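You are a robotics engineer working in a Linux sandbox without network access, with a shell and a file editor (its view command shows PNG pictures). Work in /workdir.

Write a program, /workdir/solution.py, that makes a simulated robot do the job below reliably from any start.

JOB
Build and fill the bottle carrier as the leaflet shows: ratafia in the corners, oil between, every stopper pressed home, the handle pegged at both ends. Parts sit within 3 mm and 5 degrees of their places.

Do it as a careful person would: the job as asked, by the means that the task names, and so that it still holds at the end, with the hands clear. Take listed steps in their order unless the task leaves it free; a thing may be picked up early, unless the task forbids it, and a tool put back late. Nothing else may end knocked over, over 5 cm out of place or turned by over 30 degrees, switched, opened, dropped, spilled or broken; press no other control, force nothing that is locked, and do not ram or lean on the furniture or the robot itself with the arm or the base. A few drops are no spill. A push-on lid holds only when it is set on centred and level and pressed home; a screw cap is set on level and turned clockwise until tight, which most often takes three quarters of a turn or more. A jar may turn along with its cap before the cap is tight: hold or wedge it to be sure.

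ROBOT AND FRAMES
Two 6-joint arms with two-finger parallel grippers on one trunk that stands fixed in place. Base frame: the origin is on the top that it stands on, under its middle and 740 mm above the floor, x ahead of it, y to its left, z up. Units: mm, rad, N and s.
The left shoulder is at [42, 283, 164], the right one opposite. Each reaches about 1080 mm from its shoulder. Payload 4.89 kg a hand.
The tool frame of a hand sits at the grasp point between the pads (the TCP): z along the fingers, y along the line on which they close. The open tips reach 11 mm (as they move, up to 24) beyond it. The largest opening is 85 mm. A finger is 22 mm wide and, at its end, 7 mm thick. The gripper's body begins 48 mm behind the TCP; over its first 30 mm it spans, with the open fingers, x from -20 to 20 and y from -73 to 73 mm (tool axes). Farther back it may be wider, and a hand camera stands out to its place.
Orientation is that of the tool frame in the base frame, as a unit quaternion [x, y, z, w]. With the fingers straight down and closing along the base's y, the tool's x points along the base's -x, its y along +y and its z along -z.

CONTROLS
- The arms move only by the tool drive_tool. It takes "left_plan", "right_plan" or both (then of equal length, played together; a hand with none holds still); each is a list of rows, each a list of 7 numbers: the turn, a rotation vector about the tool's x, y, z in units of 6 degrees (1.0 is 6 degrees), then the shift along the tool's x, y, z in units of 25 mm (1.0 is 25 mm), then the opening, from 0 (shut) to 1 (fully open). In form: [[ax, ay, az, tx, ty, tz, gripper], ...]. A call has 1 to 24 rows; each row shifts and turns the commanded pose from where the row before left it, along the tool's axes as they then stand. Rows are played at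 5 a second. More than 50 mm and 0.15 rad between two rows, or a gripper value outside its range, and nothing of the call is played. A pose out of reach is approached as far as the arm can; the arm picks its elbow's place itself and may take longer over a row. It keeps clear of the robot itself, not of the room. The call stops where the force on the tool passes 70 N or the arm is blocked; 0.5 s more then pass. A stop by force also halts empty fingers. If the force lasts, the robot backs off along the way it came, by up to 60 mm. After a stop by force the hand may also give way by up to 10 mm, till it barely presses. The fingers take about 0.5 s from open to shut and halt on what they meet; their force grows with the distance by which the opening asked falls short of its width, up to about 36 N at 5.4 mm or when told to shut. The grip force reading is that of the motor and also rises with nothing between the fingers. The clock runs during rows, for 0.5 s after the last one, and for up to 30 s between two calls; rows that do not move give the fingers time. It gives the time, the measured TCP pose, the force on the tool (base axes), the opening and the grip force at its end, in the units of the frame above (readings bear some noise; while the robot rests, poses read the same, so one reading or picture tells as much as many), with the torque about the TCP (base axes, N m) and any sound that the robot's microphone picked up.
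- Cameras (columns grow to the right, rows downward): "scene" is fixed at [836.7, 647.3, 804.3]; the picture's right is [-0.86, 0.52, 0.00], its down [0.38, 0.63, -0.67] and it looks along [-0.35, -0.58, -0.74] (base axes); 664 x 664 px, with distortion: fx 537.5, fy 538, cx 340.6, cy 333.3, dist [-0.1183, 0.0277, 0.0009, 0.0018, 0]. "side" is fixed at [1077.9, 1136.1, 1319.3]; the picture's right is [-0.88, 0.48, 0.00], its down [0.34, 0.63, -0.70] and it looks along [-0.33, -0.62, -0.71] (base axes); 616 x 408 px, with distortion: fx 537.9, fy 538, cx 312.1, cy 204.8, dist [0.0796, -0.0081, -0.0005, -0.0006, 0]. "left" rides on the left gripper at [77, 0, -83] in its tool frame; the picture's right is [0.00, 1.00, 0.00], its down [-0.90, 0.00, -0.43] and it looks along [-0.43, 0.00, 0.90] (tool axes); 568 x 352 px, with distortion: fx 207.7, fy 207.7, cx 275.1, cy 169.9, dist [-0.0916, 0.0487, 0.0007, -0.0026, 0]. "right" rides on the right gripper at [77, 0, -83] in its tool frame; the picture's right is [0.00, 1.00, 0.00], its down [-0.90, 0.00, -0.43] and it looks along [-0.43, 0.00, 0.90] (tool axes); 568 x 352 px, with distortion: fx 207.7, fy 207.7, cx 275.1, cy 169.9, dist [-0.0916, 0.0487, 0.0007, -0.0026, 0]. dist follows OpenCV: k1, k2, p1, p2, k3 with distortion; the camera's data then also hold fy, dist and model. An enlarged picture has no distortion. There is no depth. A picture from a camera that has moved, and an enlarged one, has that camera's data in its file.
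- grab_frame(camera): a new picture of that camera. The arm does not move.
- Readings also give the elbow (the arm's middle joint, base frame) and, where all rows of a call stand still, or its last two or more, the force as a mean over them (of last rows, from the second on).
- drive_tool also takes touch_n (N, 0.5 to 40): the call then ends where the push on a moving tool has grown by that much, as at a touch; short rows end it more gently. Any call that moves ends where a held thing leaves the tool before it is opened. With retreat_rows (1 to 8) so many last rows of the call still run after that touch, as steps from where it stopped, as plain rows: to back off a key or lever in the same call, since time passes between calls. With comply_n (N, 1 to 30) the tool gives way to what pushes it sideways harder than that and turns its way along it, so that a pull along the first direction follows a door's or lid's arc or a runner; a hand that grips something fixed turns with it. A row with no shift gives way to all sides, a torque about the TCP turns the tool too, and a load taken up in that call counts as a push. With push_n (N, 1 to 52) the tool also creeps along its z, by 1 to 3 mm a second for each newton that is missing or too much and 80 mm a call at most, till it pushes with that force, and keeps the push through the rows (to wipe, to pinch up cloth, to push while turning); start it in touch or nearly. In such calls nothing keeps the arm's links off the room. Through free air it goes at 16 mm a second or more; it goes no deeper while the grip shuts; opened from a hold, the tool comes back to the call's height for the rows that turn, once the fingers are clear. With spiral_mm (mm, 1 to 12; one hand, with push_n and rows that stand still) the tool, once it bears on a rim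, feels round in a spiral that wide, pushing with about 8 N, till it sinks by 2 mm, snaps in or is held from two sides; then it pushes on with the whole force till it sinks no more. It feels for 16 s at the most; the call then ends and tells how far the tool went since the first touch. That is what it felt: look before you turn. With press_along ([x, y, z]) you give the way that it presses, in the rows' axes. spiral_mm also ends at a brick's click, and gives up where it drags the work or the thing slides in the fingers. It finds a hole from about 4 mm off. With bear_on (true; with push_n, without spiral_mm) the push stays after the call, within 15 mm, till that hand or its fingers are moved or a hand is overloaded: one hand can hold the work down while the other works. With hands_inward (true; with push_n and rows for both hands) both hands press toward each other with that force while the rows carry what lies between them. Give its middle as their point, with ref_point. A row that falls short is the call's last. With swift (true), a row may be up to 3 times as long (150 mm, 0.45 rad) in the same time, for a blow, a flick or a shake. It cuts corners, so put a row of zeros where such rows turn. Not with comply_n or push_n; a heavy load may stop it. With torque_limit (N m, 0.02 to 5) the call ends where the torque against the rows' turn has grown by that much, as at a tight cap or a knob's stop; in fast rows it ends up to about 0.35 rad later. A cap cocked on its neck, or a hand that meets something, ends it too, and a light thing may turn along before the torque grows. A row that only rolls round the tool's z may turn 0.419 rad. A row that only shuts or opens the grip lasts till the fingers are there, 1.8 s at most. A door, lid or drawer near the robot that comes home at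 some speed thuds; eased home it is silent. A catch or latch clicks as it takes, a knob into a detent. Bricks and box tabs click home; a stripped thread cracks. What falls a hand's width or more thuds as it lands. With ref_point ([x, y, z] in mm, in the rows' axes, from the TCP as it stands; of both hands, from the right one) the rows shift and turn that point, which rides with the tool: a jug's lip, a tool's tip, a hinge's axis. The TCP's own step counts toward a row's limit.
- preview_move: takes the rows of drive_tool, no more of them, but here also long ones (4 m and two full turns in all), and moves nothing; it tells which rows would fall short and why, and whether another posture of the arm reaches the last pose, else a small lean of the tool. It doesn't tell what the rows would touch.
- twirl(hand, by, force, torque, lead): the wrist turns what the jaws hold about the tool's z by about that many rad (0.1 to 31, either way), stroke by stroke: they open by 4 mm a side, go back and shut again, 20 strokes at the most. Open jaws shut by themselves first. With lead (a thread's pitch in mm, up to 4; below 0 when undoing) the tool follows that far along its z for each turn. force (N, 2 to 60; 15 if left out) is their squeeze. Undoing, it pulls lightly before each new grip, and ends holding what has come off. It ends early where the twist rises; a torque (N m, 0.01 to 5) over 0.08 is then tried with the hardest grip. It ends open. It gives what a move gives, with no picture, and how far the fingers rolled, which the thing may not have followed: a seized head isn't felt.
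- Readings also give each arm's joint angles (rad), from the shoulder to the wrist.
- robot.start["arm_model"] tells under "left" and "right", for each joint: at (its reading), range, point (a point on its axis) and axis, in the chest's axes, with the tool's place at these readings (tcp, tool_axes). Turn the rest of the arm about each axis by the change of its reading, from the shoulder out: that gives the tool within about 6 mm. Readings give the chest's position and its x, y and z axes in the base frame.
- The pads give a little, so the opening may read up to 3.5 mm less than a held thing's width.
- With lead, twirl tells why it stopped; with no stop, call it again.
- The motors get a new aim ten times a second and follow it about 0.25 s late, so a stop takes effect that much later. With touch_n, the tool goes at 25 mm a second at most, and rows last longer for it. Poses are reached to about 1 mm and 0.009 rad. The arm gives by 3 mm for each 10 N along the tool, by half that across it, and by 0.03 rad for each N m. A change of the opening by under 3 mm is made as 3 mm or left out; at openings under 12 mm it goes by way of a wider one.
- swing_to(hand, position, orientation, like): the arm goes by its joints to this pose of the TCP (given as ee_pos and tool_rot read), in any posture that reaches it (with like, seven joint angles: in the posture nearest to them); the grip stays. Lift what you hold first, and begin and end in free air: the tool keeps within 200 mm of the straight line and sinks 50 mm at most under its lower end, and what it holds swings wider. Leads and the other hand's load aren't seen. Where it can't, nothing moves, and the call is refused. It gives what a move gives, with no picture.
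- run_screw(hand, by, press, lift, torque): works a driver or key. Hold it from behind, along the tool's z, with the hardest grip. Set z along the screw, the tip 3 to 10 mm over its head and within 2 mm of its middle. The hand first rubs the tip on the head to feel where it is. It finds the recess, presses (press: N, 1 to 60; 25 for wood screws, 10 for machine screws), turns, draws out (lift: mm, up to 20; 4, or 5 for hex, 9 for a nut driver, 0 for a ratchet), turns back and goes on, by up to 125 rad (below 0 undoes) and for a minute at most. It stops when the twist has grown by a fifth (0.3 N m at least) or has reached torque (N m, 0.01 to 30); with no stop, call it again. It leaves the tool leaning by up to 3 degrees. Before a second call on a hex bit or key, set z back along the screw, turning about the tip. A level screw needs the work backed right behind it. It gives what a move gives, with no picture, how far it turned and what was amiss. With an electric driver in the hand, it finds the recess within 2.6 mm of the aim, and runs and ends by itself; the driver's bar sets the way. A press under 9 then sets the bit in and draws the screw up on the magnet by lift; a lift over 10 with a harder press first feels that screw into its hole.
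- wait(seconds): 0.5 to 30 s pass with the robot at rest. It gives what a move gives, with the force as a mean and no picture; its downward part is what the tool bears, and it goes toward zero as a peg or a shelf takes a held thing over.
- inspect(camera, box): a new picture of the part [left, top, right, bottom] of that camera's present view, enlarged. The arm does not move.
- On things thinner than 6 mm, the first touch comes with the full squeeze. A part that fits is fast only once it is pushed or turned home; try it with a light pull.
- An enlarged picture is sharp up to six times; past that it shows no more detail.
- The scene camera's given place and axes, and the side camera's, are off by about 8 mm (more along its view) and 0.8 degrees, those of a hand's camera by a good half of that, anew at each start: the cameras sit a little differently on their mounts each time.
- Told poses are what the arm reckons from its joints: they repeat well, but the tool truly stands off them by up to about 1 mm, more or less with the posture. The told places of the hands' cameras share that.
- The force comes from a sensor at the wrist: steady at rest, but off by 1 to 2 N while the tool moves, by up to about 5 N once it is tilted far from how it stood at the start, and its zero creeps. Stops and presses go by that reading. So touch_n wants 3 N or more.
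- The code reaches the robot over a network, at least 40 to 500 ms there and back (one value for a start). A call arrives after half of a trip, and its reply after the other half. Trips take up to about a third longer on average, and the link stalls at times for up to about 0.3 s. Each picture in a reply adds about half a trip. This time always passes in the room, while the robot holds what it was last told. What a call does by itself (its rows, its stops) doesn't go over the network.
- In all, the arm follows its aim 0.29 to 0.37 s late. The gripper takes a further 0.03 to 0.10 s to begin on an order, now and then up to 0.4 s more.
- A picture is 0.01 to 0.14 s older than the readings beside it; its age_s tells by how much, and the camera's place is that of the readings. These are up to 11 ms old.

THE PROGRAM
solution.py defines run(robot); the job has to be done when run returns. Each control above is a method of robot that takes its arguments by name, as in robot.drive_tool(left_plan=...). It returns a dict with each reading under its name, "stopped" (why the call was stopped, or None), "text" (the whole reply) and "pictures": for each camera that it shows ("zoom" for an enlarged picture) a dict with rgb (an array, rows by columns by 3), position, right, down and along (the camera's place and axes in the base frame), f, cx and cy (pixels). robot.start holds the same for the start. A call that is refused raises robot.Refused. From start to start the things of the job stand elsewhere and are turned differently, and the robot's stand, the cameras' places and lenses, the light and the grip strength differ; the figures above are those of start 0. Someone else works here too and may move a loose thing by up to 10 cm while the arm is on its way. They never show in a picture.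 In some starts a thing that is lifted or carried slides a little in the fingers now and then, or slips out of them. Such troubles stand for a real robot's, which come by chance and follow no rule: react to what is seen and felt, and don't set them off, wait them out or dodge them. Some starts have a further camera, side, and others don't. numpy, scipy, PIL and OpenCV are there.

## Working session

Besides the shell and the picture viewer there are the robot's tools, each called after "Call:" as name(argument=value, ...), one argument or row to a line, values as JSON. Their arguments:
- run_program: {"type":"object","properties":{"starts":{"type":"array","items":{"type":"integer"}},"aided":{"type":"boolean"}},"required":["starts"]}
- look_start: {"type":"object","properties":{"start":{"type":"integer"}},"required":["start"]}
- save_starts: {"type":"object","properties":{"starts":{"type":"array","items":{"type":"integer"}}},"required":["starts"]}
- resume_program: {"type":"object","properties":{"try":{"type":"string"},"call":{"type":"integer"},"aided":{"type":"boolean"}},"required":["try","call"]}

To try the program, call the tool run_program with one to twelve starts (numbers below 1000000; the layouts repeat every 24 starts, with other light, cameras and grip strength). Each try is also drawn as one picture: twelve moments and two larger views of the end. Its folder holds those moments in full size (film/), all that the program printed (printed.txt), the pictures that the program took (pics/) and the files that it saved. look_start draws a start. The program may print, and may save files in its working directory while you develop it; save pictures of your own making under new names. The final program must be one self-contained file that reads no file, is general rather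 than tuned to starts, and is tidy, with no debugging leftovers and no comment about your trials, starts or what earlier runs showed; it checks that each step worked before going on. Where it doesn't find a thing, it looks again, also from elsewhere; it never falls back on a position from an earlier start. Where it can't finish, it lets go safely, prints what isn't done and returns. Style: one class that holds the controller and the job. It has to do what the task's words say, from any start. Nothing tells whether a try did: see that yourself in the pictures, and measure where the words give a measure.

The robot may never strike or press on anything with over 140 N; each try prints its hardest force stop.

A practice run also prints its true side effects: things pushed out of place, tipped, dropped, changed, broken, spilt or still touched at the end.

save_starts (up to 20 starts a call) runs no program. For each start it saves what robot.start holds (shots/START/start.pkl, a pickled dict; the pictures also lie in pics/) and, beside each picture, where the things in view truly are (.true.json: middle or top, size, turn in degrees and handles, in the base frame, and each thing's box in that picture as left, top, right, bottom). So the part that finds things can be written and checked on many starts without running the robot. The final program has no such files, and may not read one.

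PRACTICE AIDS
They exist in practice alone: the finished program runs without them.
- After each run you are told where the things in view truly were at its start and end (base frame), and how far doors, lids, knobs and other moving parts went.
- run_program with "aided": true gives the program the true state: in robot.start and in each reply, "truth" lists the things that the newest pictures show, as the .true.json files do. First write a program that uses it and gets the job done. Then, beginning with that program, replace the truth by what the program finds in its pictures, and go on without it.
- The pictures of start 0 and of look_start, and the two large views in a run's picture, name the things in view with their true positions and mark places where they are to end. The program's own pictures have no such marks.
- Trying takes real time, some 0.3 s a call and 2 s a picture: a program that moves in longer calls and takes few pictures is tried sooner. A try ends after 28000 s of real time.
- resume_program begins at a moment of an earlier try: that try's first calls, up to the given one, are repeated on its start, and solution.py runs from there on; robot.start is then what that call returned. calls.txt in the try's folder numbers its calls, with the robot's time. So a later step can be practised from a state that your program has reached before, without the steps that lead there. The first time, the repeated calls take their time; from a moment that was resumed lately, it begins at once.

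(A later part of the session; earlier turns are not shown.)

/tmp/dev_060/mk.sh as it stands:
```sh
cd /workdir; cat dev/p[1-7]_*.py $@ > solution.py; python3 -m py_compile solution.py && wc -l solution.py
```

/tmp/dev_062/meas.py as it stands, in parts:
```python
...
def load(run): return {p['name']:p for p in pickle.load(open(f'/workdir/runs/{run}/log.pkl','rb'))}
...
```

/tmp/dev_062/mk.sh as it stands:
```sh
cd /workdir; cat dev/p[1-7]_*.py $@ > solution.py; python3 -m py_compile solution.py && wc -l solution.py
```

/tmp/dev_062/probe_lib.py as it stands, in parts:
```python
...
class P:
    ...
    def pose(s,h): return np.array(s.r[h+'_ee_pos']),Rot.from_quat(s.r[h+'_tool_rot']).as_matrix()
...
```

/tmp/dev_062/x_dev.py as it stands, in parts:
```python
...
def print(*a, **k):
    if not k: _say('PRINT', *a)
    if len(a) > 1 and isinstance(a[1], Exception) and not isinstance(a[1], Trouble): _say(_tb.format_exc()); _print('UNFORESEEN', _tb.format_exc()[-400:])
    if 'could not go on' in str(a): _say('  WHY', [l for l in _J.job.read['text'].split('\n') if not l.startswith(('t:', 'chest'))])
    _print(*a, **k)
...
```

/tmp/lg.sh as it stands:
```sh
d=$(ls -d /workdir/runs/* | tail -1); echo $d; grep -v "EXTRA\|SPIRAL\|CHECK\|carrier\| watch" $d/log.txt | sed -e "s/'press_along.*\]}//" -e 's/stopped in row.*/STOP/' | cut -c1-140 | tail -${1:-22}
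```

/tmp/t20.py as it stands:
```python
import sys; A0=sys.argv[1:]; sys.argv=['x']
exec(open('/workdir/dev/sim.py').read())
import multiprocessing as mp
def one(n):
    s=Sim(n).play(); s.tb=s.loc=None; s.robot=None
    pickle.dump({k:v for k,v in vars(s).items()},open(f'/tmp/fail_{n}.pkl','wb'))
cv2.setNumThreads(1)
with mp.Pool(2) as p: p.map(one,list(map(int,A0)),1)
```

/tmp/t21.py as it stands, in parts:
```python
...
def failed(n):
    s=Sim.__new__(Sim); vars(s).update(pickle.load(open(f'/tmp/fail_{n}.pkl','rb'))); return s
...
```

Call:
resume_program(
  try="057_start189",
  call=57,
)

```text
start 189: the program ran to its end; ended at 175 s after 9 calls; force stops 0; side effects: bc long is still touched; picture: runs/065_start189/film.png
truly, at the start (base frame, mm): wooden bottle carrier middle [470.0, -47.0, 29.0], turned 85.0 degrees; long divider middle [262.0, -260.0, 37.0], turned 100.0 degrees; short divider middle [351.0, -244.0, 37.0], turned 100.0 degrees; short divider middle [306.0, -252.0, 37.0], turned 100.0 degrees; small ratafia bottle middle [522.0, -207.0, 63.0], turned 60.0 degrees; small oil bottle middle [632.0, -212.0, 63.0], turned 12.0 degrees; small ratafia bottle middle [467.0, -433.0, 63.0], turned 64.0 degrees; small ratafia bottle middle [488.0, 120.0, 63.0], turned 80.0 degrees; small oil bottle middle [488.0, 188.0, 63.0], turned 107.0 degrees; small ratafia bottle middle [644.0, 171.0, 63.0], turned 110.0 degrees; carrier handle middle [464.0, 325.0, 100.0], turned -166.0 degrees; handle peg middle [618.0, -123.0, 9.0], turned 139.0 degrees; handle peg middle [619.0, -38.0, 9.0], turned 97.0 degrees; cork stopper middle [414.0, 109.0, 21.0], turned 89.0 degrees; cork stopper middle [415.0, 157.0, 21.0], turned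 89.0 degrees; cork stopper middle [416.0, 205.0, 21.0], turned 89.0 degrees
truly, at the end (base frame, mm): wooden bottle carrier middle [471.0, -39.0, 29.0], turned 85.0 degrees; long divider middle [471.0, -34.0, 70.0], turned 86.0 degrees; short divider middle [351.0, -244.0, 37.0], turned 100.0 degrees; short divider middle [306.0, -252.0, 37.0], turned 100.0 degrees; small ratafia bottle middle [522.0, -207.0, 63.0], turned 60.0 degrees; small oil bottle middle [632.0, -212.0, 63.0], turned 12.0 degrees; small ratafia bottle middle [467.0, -433.0, 63.0], turned 64.0 degrees; small ratafia bottle middle [488.0, 120.0, 63.0], turned 80.0 degrees; small oil bottle middle [488.0, 188.0, 63.0], turned 107.0 degrees; small ratafia bottle middle [644.0, 171.0, 63.0], turned 110.0 degrees; carrier handle middle [464.0, 325.0, 100.0], turned -166.0 degrees; handle peg middle [618.0, -123.0, 9.0], turned 139.0 degrees; handle peg middle [619.0, -38.0, 9.0], turned 97.0 degrees; cork stopper middle [414.0, 109.0, 21.0], turned 89.0 degrees; cork stopper middle [415.0, 157.0, 21.0], turned 89.0 degrees; cork stopper middle [416.0, 205.0, 21.0], turned 89.0 degrees
ack * 2) @ aim, aim, aim]):
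       ~~~~~~~~~~^^^^^^^^^^^^^^^^^^^^^^^^^^^^^^^^^^^^^^^^^^^^^^^^^^^^^^^^^^^^^^^^^^^^^^^^^^^^^^^^^^^^^^^^^^^^^^^^^^^
  File "solution.py", line 2161, in new
    r = old(s, *a, **k)
  File "solution.py", line 2161, in new
    r = old(s, *a, **k)
  File "solution.py", line 2161, in new
    r = old(s, *a, **k)
  File "solution.py", line 1247, in drive
    raise Trouble(f"the {hand} arm has no room for its move")
<run_path>.Trouble: the right arm has no room for its move
```

```bash
cd /workdir && sh /tmp/lg.sh; python3 /tmp/jam.py 054_start172 41 60
```

```text
/workdir/runs/065_start189
    for r in (lambda: j.unwedge(hand,target,depth), lambda: j.spiral(hand,-Z), lambda: j.unwedge(hand,target,depth)):
                                                                                       ~~~~~~~~~^^^^^^^^^^^^^^^^^^^
  File "solution.py", line 2161, in new
    r = old(s, *a, **k)
  File "solution.py", line 1935, in unwedge
    self.settle(hand, self.tool(hand) @ middle @ turn(Y * tilt) @ inv(middle), 1.0, middle[:3, 3])
    ~~~~~~~~~~~^^^^^^^^^^^^^^^^^^^^^^^^^^^^^^^^^^^^^^^^^^^^^^^^^^^^^^^^^^^^^^^^^^^^^^^^^^^^^^^^^^^
  File "solution.py", line 2161, in new
    r = old(s, *a, **k)
  File "solution.py", line 1349, in settle
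    if self.drive(hand, line(self.aim[hand], shift(*back * 5) @ aim, 10, 0.05) + [shift(*back * 2) @ aim, aim, aim]):
       ~~~~~~~~~~^^^^^^^^^^^^^^^^^^^^^^^^^^^^^^^^^^^^^^^^^^^^^^^^^^^^^^^^^^^^^^^^^^^^^^^^^^^^^^^^^^^^^^^^^^^^^^^^^^^
  File "solution.py", line 2161, in new
    r = old(s, *a, **k)
  File "solution.py", line 2161, in new
    r = old(s, *a, **k)
  File "solution.py", line 2161, in new
    r = old(s, *a, **k)
  File "solution.py", line 1247, in drive
    raise Trouble(f"the {hand} arm has no room for its move")
<run_path>.Trouble: the right arm has no room for its move

2227 solution.py
```

Call:
resume_program(
  try="054_start172",
  call=60,
)

```text
start 172: the program ran to its end; ended at 185 s after 14 calls; force stops 0; side effects: none; picture: runs/066_start172/film.png
truly, at the start (base frame, mm): wooden bottle carrier middle [435.0, -54.0, 29.0], turned 67.0 degrees; long divider middle [309.0, -321.0, 37.0], turned 116.0 degrees; short divider middle [390.0, -282.0, 37.0], turned 116.0 degrees; short divider middle [350.0, -302.0, 37.0], turned 116.0 degrees; small ratafia bottle middle [568.0, -223.0, 63.0], turned 97.0 degrees; small oil bottle middle [603.0, -295.0, 63.0], turned 52.0 degrees; small ratafia bottle middle [556.0, -406.0, 63.0], turned 77.0 degrees; small ratafia bottle middle [503.0, 125.0, 63.0], turned 126.0 degrees; small oil bottle middle [533.0, 245.0, 63.0], turned 113.0 degrees; small ratafia bottle middle [598.0, 119.0, 63.0], turned 35.0 degrees; carrier handle middle [420.0, 365.0, 100.0], turned 177.0 degrees; handle peg middle [589.0, -133.0, 9.0], turned 46.0 degrees; handle peg middle [580.0, 28.0, 9.0], turned 73.0 degrees; cork stopper middle [426.0, 149.0, 21.0], turned 87.0 degrees; cork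 stopper middle [428.0, 197.0, 21.0], turned 87.0 degrees; cork stopper middle [430.0, 245.0, 21.0], turned 87.0 degrees
truly, at the end (base frame, mm): wooden bottle carrier middle [429.0, -49.0, 29.0], turned 66.0 degrees; long divider middle [430.0, -50.0, 52.0], turned -114.0 degrees; short divider middle [390.0, -282.0, 37.0], turned 116.0 degrees; short divider middle [350.0, -302.0, 37.0], turned 116.0 degrees; small ratafia bottle middle [568.0, -223.0, 63.0], turned 97.0 degrees; small oil bottle middle [603.0, -295.0, 63.0], turned 52.0 degrees; small ratafia bottle middle [556.0, -406.0, 63.0], turned 77.0 degrees; small ratafia bottle middle [503.0, 125.0, 63.0], turned 126.0 degrees; small oil bottle middle [533.0, 245.0, 63.0], turned 113.0 degrees; small ratafia bottle middle [598.0, 119.0, 63.0], turned 35.0 degrees; carrier handle middle [420.0, 365.0, 100.0], turned 177.0 degrees; handle peg middle [589.0, -133.0, 9.0], turned 46.0 degrees; handle peg middle [580.0, 28.0, 9.0], turned 73.0 degrees; cork stopper middle [426.0, 149.0, 21.0], turned 87.0 degrees; cork stopper middle [428.0, 197.0, 21.0], turned 87.0 degrees; cork stopper middle [430.0, 245.0, 21.0], turned 87.0 degrees
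short 20.02862648954425
```

```bash
cd /workdir && sh /tmp/lg.sh
```

```text
/workdir/runs/066_start172
 150.1 #60   UNWEDGE from (430.0 -57.8 80.0|-114.0 t15.8) 18.487652878731133
 150.1 #61   fit0 other [0] sh 0.73 n 194 d [2.0 -0.2 1.6] [-0.0 2.3 0.3] (432.0 -52.8 26.2|-113.7 t2.5)
 150.1 #61   fit1 other [0] sh 0.72 n 191 d [2.0 -0.1 1.7] [0.0 2.4 0.2] (432.1 -52.8 26.3|-113.7 t2.6)
 155.5 #64   settle [-0.1 0.1 -0.0][0.2 -0.4 0.1] [0.11 -0.41 0.21] [0.43 0.15 0.01]
 156.7 #65   drive right {'touch_n': 6} w None -> 4.8 (430.3 -56.1 80.3|-114.1 t13.4) F [0.2 -0.7 0.4] STOP
 156.7 #65   UNWEDGE to (430.3 -56.1 80.3|-114.1 t13.4) 20.283284279150678
 174.1 #66   drive right {'push_n': 8, 'spiral_mm': 3,  w None -> 5.2 (427.8 -54.1 77.2|-114.1 t12.8) F [-0.8 -2.9 5.6]  
 174.1 #66   UNWEDGE from (427.8 -54.1 77.2|-114.1 t12.8) 17.154634888497753
 174.1 #67   fit2 other [1] sh 0.81 n 207 d [0.9 -0.6 2.6] [-0.0 2.6 0.1] (428.3 -50.5 25.8|-113.9 t2.2)
 174.1 #67   fit3 other [1] sh 0.80 n 205 d [0.8 -0.4 2.9] [-0.0 2.7 -0.0] (428.6 -50.4 26.1|-114.0 t2.2)
 179.4 #70   settle [0.2 -0.5 -0.0][0.2 -0.3 0.1] [0.33 -0.24 0.16] [0.13 -0.02 -0.15]
 180.6 #71   drive right {'touch_n': 6} w None -> 4.8 (428.3 -52.6 77.5|-114.3 t10.7) F [-0.1 -1.1 1.2] STOP
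 180.6 #71   UNWEDGE to (428.3 -52.6 77.5|-114.3 t10.7) 20.02862648954425
 180.6 #71 PRINT short 20.02862648954425
 182.2 #72   drive right {} w 17 -> 16.8 (428.3 -52.6 77.5|-114.3 t10.7) F [0.1 -0.2 -0.7]  
 184.8 #74   fit4 long divider [2] sh 0.52 n 151 d [-0.0 -1.6 0.1] [-0.0 -0.0 -0.9] (433.7 -53.8 6.1|-114.2 t0.0)
```

```bash
cd /workdir && grep -v "EXTRA\|SPIRAL\|CHECK\|carrier\| watch" runs/065_start189/log.txt | sed -e "s/'press_along.*\]}//" -e 's/stopped in row.*/STOP/' | cut -c1-140 | head -12; grep -B12 -m1 "#59 " runs/054_start172/log.txt | tail -8 | sed -e 's/stopped in row.*/STOP/' | cut -c1-150; python3 - <<'EOF'
import pickle,cv2,numpy as np
ims=[]
for r,k in (('066_start172',0),('066_start172',2),('065_start189',0),('065_start189',1)):
    D=pickle.load(open(f'/workdir/runs/{r}/dev.pkl','rb')); ims.append(cv2.resize(cv2.imdecode(D['views'][k]['jpg'],1)[...,::-1],(760,471)))
cv2.imwrite('/tmp/m.png',np.vstack([np.hstack(ims[:2]),np.hstack(ims[2:])]))
EOF
```

```text
 154.7 #57   UNWEDGE from (467.9 -82.8 68.8|-94.3 t19.1) 14.31554342581348
 154.7 #58   fit0 other [0] sh 0.29 n 77 d [0.4 -0.4 2.1] [-0.0 -2.4 -0.5] (472.1 -36.2 24.6|85.2 t10.6)
 154.7 #58   fit1 other [0] sh 0.67 n 180 d [-0.4 -0.4 4.0] [-0.1 -11.5 -0.3] (472.3 -32.7 34.8|85.3 t19.6)
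 162.6 #61   settle [-0.7 -0.0 -2.7][0.1 -0.2 -0.2] [-0.16 -0.17 0.37] [-0.21 0.43 -0.20]
 164.5 #62   drive right {'touch_n': 6} w None -> 4.8 (468.5 -74.5 72.9|-94.3 t38.6) F [2.3 -0.2 3.2] STOP
 164.5 #62   UNWEDGE to (468.5 -74.5 72.9|-94.3 t38.6) 18.051213947952704
 168.3 #63   drive right {'push_n': 8, 'spiral_mm': 3,  w None -> 4.8 (467.5 -74.6 66.1|-94.3 t35.3) F [2.2 0.9 2.4] STOP
 168.3 #63   UNWEDGE from (467.5 -74.6 66.1|-94.3 t35.3) 13.427496820255087
 168.3 #64   fit2 other [1] sh 0.39 n 61 d [-0.2 -0.3 1.9] [-0.0 -2.2 -0.3] (471.7 -35.0 23.2|85.3 t5.7)
 168.3 #64   fit3 other [1] sh 0.59 n 74 d [-2.6 -0.1 5.0] [-0.0 -13.5 -0.3] (471.7 -32.0 36.2|85.4 t16.9)
 174.3 #66 Traceback (most recent call last):
  File "solution.py", line 2209, in run
 116.0 #48   fit4 other [20, 21] sh 0.87 n 454 d [1.1 0.5 -0.0] [-0.0 -0.6 -0.2] (434.1 -56.5 80.3|-113.6 t0.8)
 118.9 #50   fit5 other [22] sh 0.97 n 444 d [-0.2 0.3 0.0] [0.0 0.0 -0.0] (435.1 -54.4 0.0|66.7 t0.0)
 118.9 #52   fit6 carrier [24] sh 0.83 n 343 d [0.2 -0.0 -0.0] [-0.0 0.1 -0.2] (435.2 -54.4 -0.0|66.5 t0.1)
 118.9 #52   fit7 other [23, 24] sh 0.83 n 429 d [0.1 -0.3 -0.1] [-0.0 0.1 -0.0] (434.3 -54.9 65.0|-112.9 t0.3)
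 118.9 #52   fit8 other [23, 24] sh 0.82 n 428 d [0.1 -0.3 -0.1] [-0.0 0.1 -0.0] (434.3 -54.9 65.0|-112.9 t0.3)
 128.2 #57   settle [-0.3 -0.1 0.2][-0.3 0.0 -0.2][-0.1 0.0 -0.2] [0.18 0.09 0.32] [0.13 0.07 -0.28]
 130.2 #58   drive right {'touch_n': 4} w None -> 4.8 (433.0 -59.2 108.5|-113.4 t15.7) F [0.3 -0.5 -0.7]  
 132.7 #59   drive right {'touch_n': 6} w None -> 4.8 (433.1 -58.7 84.6|-113.3 t16.1) F [0.6 -0.2 -1.2] STOP
```

View /tmp/m.png

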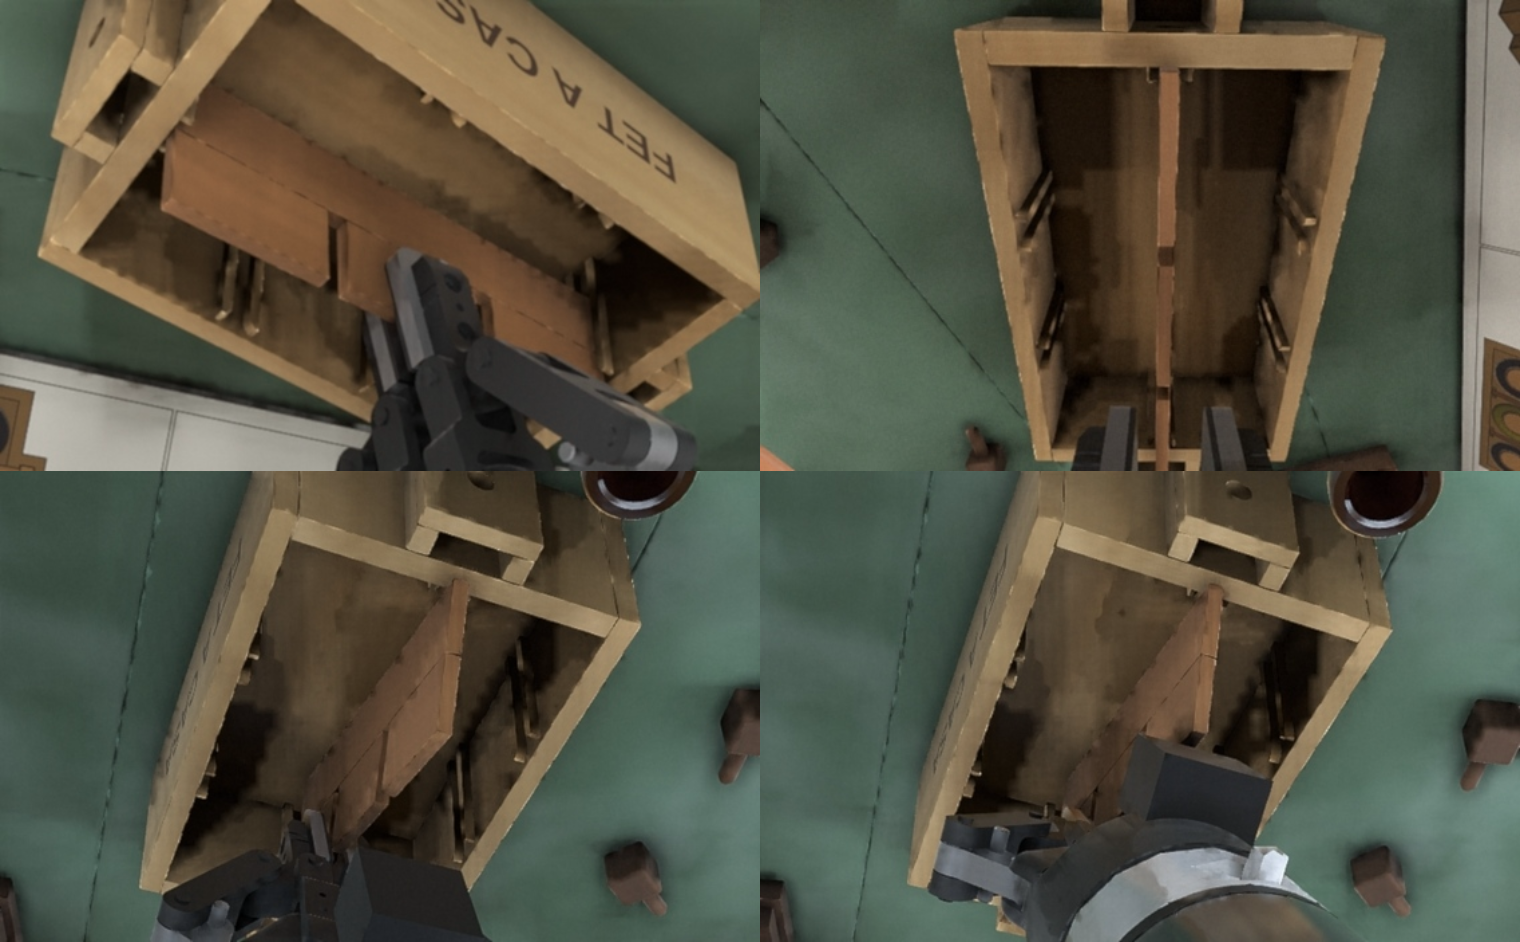

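```bash
cd /workdir && for r in 062_start201 054_start172; do echo == $r; grep -i "thud\|heard" runs/$r/log.txt | cut -c1-120 | head -3; grep -A16 -m1 "slide_in False" runs/$r/log.txt | grep "STOCK\|PRINT" | cut -c1-130; grep -A40 -m1 "slide_in False" runs/$r/log.txt | grep -m3 "other \[[0-9]*, "| cut -c1-130; done; sed -n '/PICK.*bottle/,+14p' runs/062_start201/log.txt | head -0; grep -h -A12 "PICK.*carrier" runs/06[12]*/log.txt | grep -m8 "drive" | cut -c1-140; grep -h -m2 -A1 "SETDOWN" runs/061_start19[234]/log.txt | cut -c1-140 | head -6; sed -n 1,14p /workdir/runs/062_start201/calls.txt | head -2
```

```text
== 062_start201
 790.7 #362   EXTRA heard snap
 851.0 #388   EXTRA heard snap
 904.0 #410   EXTRA heard snap
 142.4 #58 PRINT Trouble: the carrier is not where it should be
 186.4 #74 STOCK True leafle(310.2 -116.9 0.0|1.2 t0.0) carrie(432.2 -50.4 0.0|81.3 t0.0) handle(430.4 368.2 12.0|5.4 t0.0) short 
 205.3 #80   fit13 other [33, 34] sh 0.89 n 406 d [0.4 -0.3 2.2] [-0.0 2.3 0.2] (433.1 -48.5 82.4|-98.6 t2.4)
 205.3 #80   fit14 other [33, 34] sh 0.88 n 404 d [0.4 -0.3 2.3] [0.0 2.4 0.1] (433.2 -48.5 82.5|-98.6 t2.5)
 207.9 #84   fit17 other [36, 37] sh 0.83 n 375 d [-0.0 0.0 0.4] [0.0 0.6 -0.0] (431.6 -49.9 65.3|-99.1 t0.6)
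== 054_start172
 829.4 #362   EXTRA heard snap
 879.3 #382   EXTRA heard snap
 941.1 #410   EXTRA heard snap
 171.5 #64 PRINT Trouble: the carrier is not where it should be
 216.1 #80 STOCK True leafle(303.1 5.1 0.0|-4.3 t0.0) carrie(435.9 -54.7 0.0|66.4 t0.0) handle(420.6 364.2 12.0|-3.1 t0.0) short (
 235.0 #86   fit13 other [33, 34] sh 0.69 n 346 d [1.3 -0.2 4.5] [-0.0 3.4 0.1] (436.4 -53.3 84.5|-113.2 t3.5)
 235.0 #86   fit14 other [33, 34] sh 0.74 n 370 d [1.4 -0.1 6.3] [0.0 3.6 0.1] (436.4 -53.4 86.4|-113.2 t3.6)
 237.9 #90   fit17 other [36, 37] sh 0.84 n 416 d [-0.0 -0.2 1.3] [0.0 -0.5 -0.1] (436.7 -54.1 66.1|-113.3 t0.7)
  91.2 #34   drive right {} w 26 -> 26.4 (409.6 -255.8 509.1|179.7 t0.3) F [0.3 -0.2 0.2]  
 100.8 #38   drive right {'touch_n': 6} w None -> 26.4 (509.7 19.9 59.7|-100.1 t0.2) F [-0.3 -0.4 1.0]  
 102.4 #39   drive right {} w 0 -> 8.1 (509.6 19.8 59.7|-100.1 t0.1) F [-0.8 -0.8 1.0]  
 111.2 #42   drive right {'touch_n': 4} w None -> 8.1 (484.1 35.1 59.6|-60.5 t0.1) F [0.4 -0.6 -1.1] stopped in row 15 (right hand): TO 
 113.2 #43   drive right {} w 26 -> 26.4 (484.1 35.2 59.8|-60.4 t0.1) F [0.3 -0.4 0.7]  
  87.7 #34   drive right {} w 26 -> 25.6 (409.6 -256.3 509.9|179.9 t0.0) F [0.0 0.4 -0.2]  
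 101.2 #40   drive right {'touch_n': 6} w None -> 25.6 (410.3 -14.6 60.1|-174.2 t0.1) F [0.2 0.4 0.3]  
 102.7 #41   drive right {} w 0 -> 8.0 (410.3 -14.6 60.3|-174.6 t0.3) F [0.0 0.3 2.5]  
 104.6 #40 SETDOWN right (436.3 8.3 0.0|119.8 t0.0)
 107.6 #41   settle  [0.11 0.18 -0.40] [0.01 0.16 -0.18]
--
 964.1 #422 SETDOWN left (392.1 359.6 0.0|1.7 t0.0)
 968.4 #424   settle  [-0.07 0.25 0.24] [-0.06 0.06 -0.05]
--
1 2.8 s drive_tool
2 7.4 s drive_tool
```

```bash
cd /workdir && cp /tmp/dev_062/p6_job.py dev/p6_job.py && python3 - <<'EOF'
import glob,re,collections,numpy as np
S=collections.defaultdict(list)
for f in sorted(glob.glob('/workdir/runs/0[3-9]*/log.txt')):
    run=f.split('/')[-2]
    if not 33<=int(run[:3])<=62: continue
    last=False
    for l in open(f):
        if 'slide_in True' in l: last=True
        m=re.search(r'fit\d+ (long divider|short divider|handle) \[\d+\] sh (\S+) n (\d+) d \[(.*?)\]',l)
        if m and last: S[m[1]].append((float(m[2]),int(m[3]),m[4],run)); 
        if ' fit' in l: last=False
for k,v in S.items():
    v.sort(); print(k,len(v),v[:5],np.median([x[0] for x in v]))
EOF
```

```text
short divider 145 [(0.71, 108, '0.6 -1.9 -0.0', '036_start28'), (0.72, 143, '0.5 -0.0 0.0', '039_start46'), (0.75, 148, '0.1 0.1 0.0', '039_start45'), (0.76, 152, '-0.7 0.4 -0.0', '037_start37'), (0.76, 177, '-1.3 -0.2 -0.1', '061_start196')] 0.95
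handle 71 [(0.77, 152, '0.2 0.0 0.2', '054_start172'), (0.86, 155, '0.6 -0.2 0.1', '053_start175'), (0.86, 156, '0.4 -0.4 -0.6', '061_start199'), (0.87, 151, '0.6 -0.1 0.9', '057_start181'), (0.88, 162, '-0.4 0.3 0.3', '054_start173')] 0.95
long divider 39 [(0.66, 243, '-0.1 0.6 0.5', '061_start193'), (0.76, 314, '0.6 1.5 -0.2', '057_start191'), (0.78, 302, '-0.0 -0.5 -0.2', '061_start196'), (0.78, 312, '-1.0 0.6 -0.2', '053_start187'), (0.79, 318, '0.4 0.0 -0.2', '054_start176')] 0.94
```

```bash
cd /workdir && diff -r /tmp/dev_062 dev | grep -v pycache | head; sh dev/mk.sh dev/x_dev.py; cut -c1-200 /tmp/sim_a.txt | tail -n 3
```

```text
2201 solution.py
82 ok least 6 rows 2825 cpu 88 ['moved carrier 45mm 30deg', 'moved handle 72mm -0deg', 'moved peg 63mm 30deg']
83 FAIL no bottle is within reach in fill/take_for/bring_to_hand seat 8 least 12 rows 1509 cpu 81 ['moved carrier 0mm -30deg', 'LEEWAY 12 no bottle is within reach', 'LEEWAY 24 no bottle is within rea
84 ok least 12 rows 2633 cpu 129 ['moved peg 0mm -60deg', 'moved peg 45mm 0deg']
```

Call:
run_program(
  starts=[208,209,210,211,212,213,214,215],
)

```text
start 208: the program ran to its end; ended at 1266 s after 519 calls; force stops 0; side effects: none; picture: runs/067_start208/film.png
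truly, at the start (base frame, mm): wooden bottle carrier middle [444.0, 62.0, 29.0], turned 93.0 degrees; long divider middle [393.0, -205.0, 37.0], turned 69.0 degrees; short divider middle [477.0, -238.0, 37.0], turned 69.0 degrees; short divider middle [435.0, -222.0, 37.0], turned 69.0 degrees; small ratafia bottle middle [524.0, -92.0, 63.0], turned 80.0 degrees; small oil bottle middle [653.0, -78.0, 63.0], turned 98.0 degrees; small ratafia bottle middle [611.0, -209.0, 63.0], turned 80.0 degrees; small ratafia bottle middle [485.0, 225.0, 63.0], turned 102.0 degrees; small oil bottle middle [551.0, 333.0, 63.0], turned 72.0 degrees; small ratafia bottle middle [642.0, 267.0, 63.0], turned 118.0 degrees; carrier handle middle [482.0, 470.0, 100.0], turned -168.0 degrees; handle peg middle [579.0, -8.0, 9.0], turned -163.0 degrees; handle peg middle [602.0, 46.0, 9.0], turned 133.0 degrees; cork stopper middle [352.0, 222.0, 21.0], turned 88.0 degrees; cork stopper middle [354.0, 270.0, 21.0], turned 88.0 degrees; cork stopper middle [356.0, 318.0, 21.0], turned 88.0 degrees
truly, at the end (base frame, mm): wooden bottle carrier middle [444.0, 63.0, 29.0], turned 93.0 degrees; long divider middle [444.0, 63.0, 31.0], turned 93.0 degrees; short divider middle [442.0, 90.0, 31.0], turned 3.0 degrees; short divider middle [446.0, 37.0, 31.0], turned 3.0 degrees; small ratafia bottle middle [421.0, 10.0, 69.0], turned 114.0 degrees; small oil bottle middle [470.0, 66.0, 69.0], turned 101.0 degrees; small ratafia bottle middle [473.0, 12.0, 69.0], turned 113.0 degrees; small ratafia bottle middle [467.0, 119.0, 69.0], turned 106.0 degrees; small oil bottle middle [417.0, 62.0, 69.0], turned 45.0 degrees; small ratafia bottle middle [415.0, 115.0, 69.0], turned 61.0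 degrees; carrier handle middle [444.0, 63.0, 100.0], turned 93.0 degrees; handle peg middle [449.0, -36.0, 35.0], turned -87.0 degrees; handle peg middle [438.0, 163.0, 35.0], turned 93.0 degrees; cork stopper middle [421.0, 10.0, 132.0], turned 61.0 degrees; cork stopper middle [417.0, 62.0, 132.0], turned 0.0 degrees; cork stopper middle [470.0, 66.0, 132.0], turned 31.0 degrees
The carrier is built and filled.

start 209: the program ran to its end; ended at 1309 s after 544 calls; force stops 0; side effects: none; picture: runs/067_start209/film.png
truly, at the start (base frame, mm): wooden bottle carrier middle [381.0, -17.0, 29.0], turned 102.0 degrees; long divider middle [329.0, -278.0, 37.0], turned 106.0 degrees; short divider middle [415.0, -253.0, 37.0], turned 106.0 degrees; short divider middle [372.0, -266.0, 37.0], turned 106.0 degrees; small ratafia bottle middle [558.0, -157.0, 63.0], turned 88.0 degrees; small oil bottle middle [596.0, -241.0, 63.0], turned 53.0 degrees; small ratafia bottle middle [491.0, -301.0, 63.0], turned 81.0 degrees; small ratafia bottle middle [431.0, 153.0, 63.0], turned 117.0 degrees; small oil bottle middle [471.0, 276.0, 63.0], turned 119.0 degrees; small ratafia bottle middle [595.0, 179.0, 63.0], turned 93.0 degrees; carrier handle middle [370.0, 392.0, 100.0], turned -170.0 degrees; handle peg middle [516.0, -37.0, 9.0], turned -107.0 degrees; handle peg middle [549.0, 113.0, 9.0], turned -174.0 degrees; cork stopper middle [310.0, 190.0, 21.0], turned 61.0 degrees; cork stopper middle [333.0, 232.0, 21.0], turned 61.0 degrees; cork stopper middle [356.0, 274.0, 21.0], turned 61.0 degrees
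truly, at the end (base frame, mm): wooden bottle carrier middle [358.0, 27.0, 29.0], turned 103.0 degrees; long divider middle [358.0, 27.0, 31.0], turned -77.0 degrees; short divider middle [364.0, 1.0, 31.0], turned 13.0 degrees; short divider middle [351.0, 54.0, 31.0], turned -167.0 degrees; small ratafia bottle middle [343.0, -31.0, 69.0], turned 71.0 degrees; small oil bottle middle [383.0, 34.0, 69.0], turned 66.0 degrees; small ratafia bottle middle [396.0, -18.0, 69.0], turned -147.0 degrees; small ratafia bottle middle [371.0, 86.0, 69.0], turned 159.0 degrees; small oil bottle middle [332.0, 22.0, 69.0], turned 72.0 degrees; small ratafia bottle middle [321.0, 73.0, 69.0], turned 47.0 degrees; carrier handle middle [358.0, 27.0, 100.0], turned 103.0 degrees; handle peg middle [335.0, 124.0, 35.0], turned 103.0 degrees; handle peg middle [380.0, -69.0, 35.0], turned -77.0 degrees; cork stopper middle [396.0, -18.0, 132.0], turned 74.0 degrees; cork stopper middle [343.0, -31.0, 132.0], turned -16.0 degrees; cork stopper middle [332.0, 22.0, 132.0], turned 14.0 degrees
The carrier is built and filled.

start 210: the program ran to its end; ended at 1305 s after 587 calls; force stops 0; side effects: none; picture: runs/067_start210/film.png
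truly, at the start (base frame, mm): wooden bottle carrier middle [447.0, -127.0, 29.0], turned 87.0 degrees; long divider middle [337.0, -389.0, 37.0], turned 83.0 degrees; short divider middle [426.0, -399.0, 37.0], turned 83.0 degrees; short divider middle [382.0, -394.0, 37.0], turned 83.0 degrees; small ratafia bottle middle [651.0, -175.0, 63.0], turned -150.0 degrees; small oil bottle middle [554.0, -305.0, 63.0], turned 100.0 degrees; small ratafia bottle middle [591.0, -463.0, 63.0], turned -88.0 degrees; small ratafia bottle middle [488.0, 20.0, 63.0], turned 75.0 degrees; small oil bottle middle [520.0, 147.0, 63.0], turned 111.0 degrees; small ratafia bottle middle [635.0, -1.0, 63.0], turned 99.0 degrees; carrier handle middle [510.0, 261.0, 100.0], turned 177.0 degrees; handle peg middle [575.0, -243.0, 9.0], turned 4.0 degrees; handle peg middle [568.0, -89.0, 9.0], turned 109.0 degrees; cork stopper middle [404.0, 43.0, 21.0], turned 86.0 degrees; cork stopper middle [407.0, 91.0, 21.0], turned 86.0 degrees; cork stopper middle [411.0, 139.0, 21.0], turned 86.0 degrees
truly, at the end (base frame, mm): wooden bottle carrier middle [427.0, -106.0, 29.0], turned 78.0 degrees; long divider middle [427.0, -106.0, 31.0], turned -102.0 degrees; short divider middle [422.0, -133.0, 31.0], turned -12.0 degrees; short divider middle [433.0, -80.0, 31.0], turned -12.0 degrees; small ratafia bottle middle [412.0, -49.0, 69.0], turned -102.0 degrees; small oil bottle middle [401.0, -102.0, 69.0], turned 118.0 degrees; small ratafia bottle middle [442.0, -165.0, 69.0], turned 139.0 degrees; small ratafia bottle middle [390.0, -153.0, 69.0], turned 92.0 degrees; small oil bottle middle [453.0, -112.0, 69.0], turned 100.0 degrees; small ratafia bottle middle [464.0,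 -60.0, 69.0], turned 147.0 degrees; carrier handle middle [427.0, -107.0, 100.0], turned 78.0 degrees; handle peg middle [448.0, -9.0, 35.0], turned 78.0 degrees; handle peg middle [406.0, -203.0, 35.0], turned -102.0 degrees; cork stopper middle [412.0, -49.0, 132.0], turned 163.0 degrees; cork stopper middle [464.0, -60.0, 132.0], turned 44.0 degrees; cork stopper middle [401.0, -102.0, 132.0], turned 13.0 degrees
The carrier is built and filled.

start 211: the program ran to its end; ended at 1243 s after 525 calls; force stops 0; side effects: none; picture: runs/067_start211/film.png
truly, at the start (base frame, mm): wooden bottle carrier middle [431.0, -102.0, 29.0], turned 64.0 degrees; long divider middle [403.0, -327.0, 37.0], turned 97.0 degrees; short divider middle [493.0, -316.0, 37.0], turned 97.0 degrees; short divider middle [448.0, -321.0, 37.0], turned 97.0 degrees; small ratafia bottle middle [577.0, -272.0, 63.0], turned 30.0 degrees; small oil bottle middle [622.0, -358.0, 63.0], turned -3.0 degrees; small ratafia bottle middle [550.0, -448.0, 63.0], turned 72.0 degrees; small ratafia bottle middle [503.0, 66.0, 63.0], turned 108.0 degrees; small oil bottle middle [485.0, 188.0, 63.0], turned -7.0 degrees; small ratafia bottle middle [581.0, 92.0, 63.0], turned 111.0 degrees; carrier handle middle [496.0, 319.0, 100.0], turned 163.0 degrees; handle peg middle [561.0, -128.0, 9.0], turned 79.0 degrees; handle peg middle [661.0, -132.0, 9.0], turned 87.0 degrees; cork stopper middle [394.0, 84.0, 21.0], turned 83.0 degrees; cork stopper middle [400.0, 132.0, 21.0], turned 83.0 degrees; cork stopper middle [405.0, 179.0, 21.0], turned 83.0 degrees
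truly, at the end (base frame, mm): wooden bottle carrier middle [393.0, -61.0, 29.0], turned 104.0 degrees; long divider middle [393.0, -61.0, 31.0], turned -76.0 degrees; short divider middle [400.0, -87.0, 31.0], turned -166.0 degrees; short divider middle [387.0, -35.0, 31.0], turned -166.0 degrees; small ratafia bottle middle [380.0, -118.0, 69.0], turned 105.0 degrees; small oil bottle middle [419.0, -55.0, 69.0], turned -81.0 degrees; small ratafia bottle middle [433.0, -107.0, 69.0], turned -91.0 degrees; small ratafia bottle middle [406.0, -3.0, 69.0], turned 63.0 degrees; small oil bottle middle [369.0, -67.0, 69.0], turned -52.0 degrees; small ratafia bottle middle [355.0, -15.0, 69.0], turned 96.0 degrees; carrier handle middle [393.0, -61.0, 100.0], turned 104.0 degrees; handle peg middle [417.0, -157.0, 35.0], turned -76.0 degrees; handle peg middle [369.0, 35.0, 35.0], turned 104.0 degrees; cork stopper middle [380.0, -118.0, 132.0], turned 7.0 degrees; cork stopper middle [355.0, -15.0, 132.0], turned 8.0 degrees; cork stopper middle [369.0, -67.0, 132.0], turned 8.0 degrees
The carrier is built and filled.

start 212: the program ran to its end; ended at 1335 s after 529 calls; force stops 0; side effects: none; picture: runs/067_start212/film.png
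truly, at the start (base frame, mm): wooden bottle carrier middle [432.0, -19.0, 29.0], turned 71.0 degrees; long divider middle [380.0, -231.0, 37.0], turned 97.0 degrees; short divider middle [470.0, -220.0, 37.0], turned 97.0 degrees; short divider middle [425.0, -226.0, 37.0], turned 97.0 degrees; small ratafia bottle middle [577.0, -134.0, 63.0], turned 72.0 degrees; small oil bottle middle [605.0, -227.0, 63.0], turned 63.0 degrees; small ratafia bottle middle [443.0, -342.0, 63.0], turned 112.0 degrees; small ratafia bottle middle [491.0, 147.0, 63.0], turned 41.0 degrees; small oil bottle middle [486.0, 224.0, 63.0], turned 11.0 degrees; small ratafia bottle middle [573.0, 199.0, 63.0], turned 135.0 degrees; carrier handle middle [506.0, 377.0, 100.0], turned 160.0 degrees; handle peg middle [547.0, -44.0, 9.0], turned 84.0 degrees; handle peg middle [639.0, 23.0, 9.0], turned 78.0 degrees; cork stopper middle [420.0, 144.0, 21.0], turned 92.0 degrees; cork stopper middle [418.0, 192.0, 21.0], turned 92.0 degrees; cork stopper middle [416.0, 240.0, 21.0], turned 92.0 degrees
truly, at the end (base frame, mm): wooden bottle carrier middle [432.0, -20.0, 29.0], turned 100.0 degrees; long divider middle [432.0, -20.0, 31.0], turned 101.0 degrees; short divider middle [437.0, -47.0, 31.0], turned -170.0 degrees; short divider middle [427.0, 6.0, 31.0], turned -170.0 degrees; small ratafia bottle middle [417.0, -78.0, 69.0], turned 111.0 degrees; small oil bottle middle [406.0, -26.0, 69.0], turned 104.0 degrees; small ratafia bottle middle [397.0, 28.0, 69.0], turned 119.0 degrees; small ratafia bottle middle [449.0, 38.0, 69.0], turned -8.0 degrees; small oil bottle middle [459.0, -15.0, 69.0], turned -9.0 degrees; small ratafia bottle middle [468.0, -68.0, 69.0],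 turned 116.0 degrees; carrier handle middle [432.0, -20.0, 100.0], turned -80.0 degrees; handle peg middle [414.0, 78.0, 35.0], turned 100.0 degrees; handle peg middle [450.0, -118.0, 35.0], turned -80.0 degrees; cork stopper middle [449.0, 38.0, 132.0], turned 73.0 degrees; cork stopper middle [397.0, 28.0, 132.0], turned 43.0 degrees; cork stopper middle [406.0, -26.0, 132.0], turned 103.0 degrees
The carrier is built and filled.

start 213: the program ran to its end; ended at 1360 s after 514 calls; force stops 0; side effects: none; picture: runs/067_start213/film.png
truly, at the start (base frame, mm): wooden bottle carrier middle [470.0, -47.0, 29.0], turned 85.0 degrees; long divider middle [262.0, -260.0, 37.0], turned 100.0 degrees; short divider middle [350.0, -244.0, 37.0], turned 100.0 degrees; short divider middle [306.0, -252.0, 37.0], turned 100.0 degrees; small ratafia bottle middle [522.0, -207.0, 63.0], turned 60.0 degrees; small oil bottle middle [632.0, -212.0, 63.0], turned 12.0 degrees; small ratafia bottle middle [467.0, -433.0, 63.0], turned 64.0 degrees; small ratafia bottle middle [488.0, 120.0, 63.0], turned 80.0 degrees; small oil bottle middle [488.0, 188.0, 63.0], turned 107.0 degrees; small ratafia bottle middle [644.0, 171.0, 63.0], turned 110.0 degrees; carrier handle middle [464.0, 325.0, 100.0], turned -166.0 degrees; handle peg middle [618.0, -123.0, 9.0], turned 139.0 degrees; handle peg middle [619.0, -38.0, 9.0], turned 97.0 degrees; cork stopper middle [414.0, 109.0, 21.0], turned 89.0 degrees; cork stopper middle [415.0, 157.0, 21.0], turned 89.0 degrees; cork stopper middle [416.0, 205.0, 21.0], turned 89.0 degrees
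truly, at the end (base frame, mm): wooden bottle carrier middle [470.0, -47.0, 29.0], turned 85.0 degrees; long divider middle [471.0, -47.0, 31.0], turned 85.0 degrees; short divider middle [468.0, -74.0, 31.0], turned 175.0 degrees; short divider middle [473.0, -20.0, 31.0], turned 175.0 degrees; small ratafia bottle middle [448.0, 8.0, 69.0], turned 115.0 degrees; small oil bottle middle [444.0, -44.0, 69.0], turned 37.0 degrees; small ratafia bottle middle [501.0, 3.0, 69.0], turned 180.0 degrees; small ratafia bottle middle [440.0, -97.0, 69.0], turned 75.0 degrees; small oil bottle middle [498.0, -49.0, 69.0], turned 72.0 degrees; small ratafia bottle middle [492.0, -102.0, 69.0], turned 75.0 degrees; carrier handle middle [470.0, -47.0, 100.0], turned 85.0 degrees; handle peg middle [462.0, -146.0, 35.0], turned -95.0 degrees; handle peg middle [479.0, 52.0, 35.0], turned 85.0 degrees; cork stopper middle [501.0, 3.0, 132.0], turned 54.0 degrees; cork stopper middle [448.0, 8.0, 132.0], turned -6.0 degrees; cork stopper middle [444.0, -44.0, 132.0], turned 84.0 degrees
The carrier is built and filled.

start 214: the program ran to its end; ended at 1395 s after 556 calls; force stops 0; side effects: none; picture: runs/067_start214/film.png
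truly, at the start (base frame, mm): wooden bottle carrier middle [429.0, -46.0, 29.0], turned 91.0 degrees; long divider middle [296.0, -244.0, 37.0], turned 82.0 degrees; short divider middle [385.0, -256.0, 37.0], turned 82.0 degrees; short divider middle [341.0, -250.0, 37.0], turned 82.0 degrees; small ratafia bottle middle [515.0, -192.0, 63.0], turned 75.0 degrees; small oil bottle middle [613.0, -299.0, 63.0], turned 57.0 degrees; small ratafia bottle middle [548.0, -433.0, 63.0], turned 24.0 degrees; small ratafia bottle middle [491.0, 100.0, 63.0], turned 95.0 degrees; small oil bottle middle [506.0, 218.0, 63.0], turned 108.0 degrees; small ratafia bottle middle [568.0, 124.0, 63.0], turned 138.0 degrees; carrier handle middle [519.0, 355.0, 100.0], turned -166.0 degrees; handle peg middle [603.0, -139.0, 9.0], turned -177.0 degrees; handle peg middle [524.0, -85.0, 9.0], turned 63.0 degrees; cork stopper middle [414.0, 114.0, 21.0], turned 85.0 degrees; cork stopper middle [418.0, 162.0, 21.0], turned 85.0 degrees; cork stopper middle [423.0, 210.0, 21.0], turned 85.0 degrees
truly, at the end (base frame, mm): wooden bottle carrier middle [431.0, -46.0, 29.0], turned 92.0 degrees; long divider middle [430.0, -46.0, 31.0], turned 92.0 degrees; short divider middle [430.0, -19.0, 31.0], turned 2.0 degrees; short divider middle [431.0, -73.0, 31.0], turned 2.0 degrees; small ratafia bottle middle [402.0, 7.0, 69.0], turned 136.0 degrees; small oil bottle middle [404.0, -48.0, 69.0], turned 89.0 degrees; small ratafia bottle middle [405.0, -101.0, 69.0], turned 116.0 degrees; small ratafia bottle middle [459.0, -99.0, 69.0], turned 37.0 degrees; small oil bottle middle [458.0, -45.0, 69.0], turned 80.0 degrees; small ratafia bottle middle [456.0, 9.0, 69.0], turned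 81.0 degrees; carrier handle middle [431.0, -47.0, 100.0], turned 92.0 degrees; handle peg middle [427.0, 53.0, 35.0], turned 92.0 degrees; handle peg middle [435.0, -145.0, 35.0], turned -88.0 degrees; cork stopper middle [456.0, 9.0, 132.0], turned 56.0 degrees; cork stopper middle [402.0, 7.0, 132.0], turned -3.0 degrees; cork stopper middle [404.0, -48.0, 132.0], turned -3.0 degrees
The carrier is built and filled.

start 215: the program ran to its end; ended at 1446 s after 549 calls; force stops 0; side effects: none; picture: runs/067_start215/film.png
truly, at the start (base frame, mm): wooden bottle carrier middle [453.0, -32.0, 29.0], turned 91.0 degrees; long divider middle [325.0, -281.0, 37.0], turned 85.0 degrees; short divider middle [414.0, -289.0, 37.0], turned 85.0 degrees; short divider middle [370.0, -285.0, 37.0], turned 85.0 degrees; small ratafia bottle middle [539.0, -196.0, 63.0], turned 98.0 degrees; small oil bottle middle [578.0, -292.0, 63.0], turned 83.0 degrees; small ratafia bottle middle [600.0, -400.0, 63.0], turned 65.0 degrees; small ratafia bottle middle [481.0, 116.0, 63.0], turned 94.0 degrees; small oil bottle middle [525.0, 205.0, 63.0], turned 120.0 degrees; small ratafia bottle middle [558.0, 101.0, 63.0], turned 85.0 degrees; carrier handle middle [524.0, 353.0, 100.0], turned 152.0 degrees; handle peg middle [574.0, -65.0, 9.0], turned 26.0 degrees; handle peg middle [652.0, -91.0, 9.0], turned 62.0 degrees; cork stopper middle [393.0, 112.0, 21.0], turned 79.0 degrees; cork stopper middle [402.0, 159.0, 21.0], turned 79.0 degrees; cork stopper middle [411.0, 206.0, 21.0], turned 79.0 degrees
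truly, at the end (base frame, mm): wooden bottle carrier middle [454.0, -32.0, 29.0], turned 91.0 degrees; long divider middle [454.0, -32.0, 31.0], turned 91.0 degrees; short divider middle [453.0, -5.0, 31.0], turned 1.0 degrees; short divider middle [454.0, -58.0, 31.0], turned 1.0 degrees; small ratafia bottle middle [426.0, 21.0, 69.0], turned 159.0 degrees; small oil bottle middle [427.0, -31.0, 69.0], turned 114.0 degrees; small ratafia bottle middle [480.0, 22.0, 69.0], turned 158.0 degrees; small ratafia bottle middle [480.0, -83.0, 69.0], turned 125.0 degrees; small oil bottle middle [481.0, -30.0, 69.0], turned 91.0 degrees; small ratafia bottle middle [428.0, -84.0, 69.0], turned 85.0 degrees; carrier handle middle [454.0, -32.0, 100.0], turned -89.0 degrees; handle peg middle [455.0, -131.0, 35.0], turned -89.0 degrees; handle peg middle [452.0, 68.0, 35.0], turned 91.0 degrees; cork stopper middle [480.0, 22.0, 132.0], turned 50.0 degrees; cork stopper middle [426.0, 21.0, 132.0], turned -9.0 degrees; cork stopper middle [427.0, -31.0, 132.0], turned -10.0 degrees
The carrier is built and filled.
```

```bash
cd /workdir && export OMP_NUM_THREADS=1 OPENBLAS_NUM_THREADS=1 && python3 /tmp/t20.py 83 | cut -c1-150 && python3 /tmp/t21.py 83 | cut -c1-200 && python3 - <<'EOF'
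import sys; sys.argv=['x']
exec(open('/tmp/t21.py').read())
j=failed(83); print([(t.kind,P3(t.pose)) for t in j.things if t.kind in('leaflet','bottle') and t.where!='carrier'], j.table[...,1].min())
import pickle
W=pickle.load(open('/workdir/dev/worlds.pkl','rb'))
print(sorted((int(t.pose[1,3]),int(t.pose[0,3]),k,[int(v) for v in [l for l in W[k]['things'] if l.kind=='leaflet'][0].pose[:2,3]]) for k in W for t in W[k]['things'] if t.kind=='bottle')[:6])
EOF
```

```text
83 FAIL no bottle is within reach in fill/take_for/bring_to_hand seat 8 least 12 rows 1509 cpu 64 ['moved carrier 0mm -30deg', 'LEEWAY 12 no bottle is
== 83 bottle (407.1 -128.7 0.0 | 54.83 tilt 0.00) (398.3 -187.2 6.0 | 54.83 tilt 0.00)
bottle (578.8 -480.6 0.0 | 12.86 tilt 0.00) holds Counter() fetch []
     left -7 (578.3 -478.6 123.1 | -77.14 tilt 45.00) q0.84/1.25/2.8 leaflet h295 a-31 c99
     left -inf (580.8 -481.3 123.1 | 162.86 tilt 45.00) no IK
     right -9 (578.3 -478.6 123.1 | -77.14 tilt 45.00) q-0.05/0.30/-2.0 leaflet h295 a-33 c99
     right -12 (578.5 -479.4 123.7 | -77.14 tilt 25.00) q-0.19/0.20/-2.0 leaflet h312 a-36 c99
  seat left 11 (397.4 -186.6 129.8 | 144.83 tilt 22.00) q0.91/0.45/0.3 
  seat left 11 (397.4 -186.6 129.8 | 144.83 tilt 22.00) q0.91/0.45/0.3 
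  seat right 13 (398.3 -187.2 130.0 | 144.83 tilt 0.00) q0.27/-0.09/0.9 
  seat right 13 (398.3 -187.2 130.0 | 144.83 tilt 0.00) q0.27/-0.09/0.9 
[('leaflet', '(274.2 -104.3 0.0 | -0.62 tilt 0.00)'), ('bottle', '(578.8 -480.6 0.0 | 12.86 tilt 0.00)')] -600.0
[(-475, 406, 2, [271, -97]), (-464, 590, 18, [301, -70]), (-450, 551, 19, [295, -110]), (-433, 548, 22, [306, 64]), (-431, 467, 21, [306, 65]), (-404, 608, 5, [292, -51])]
```

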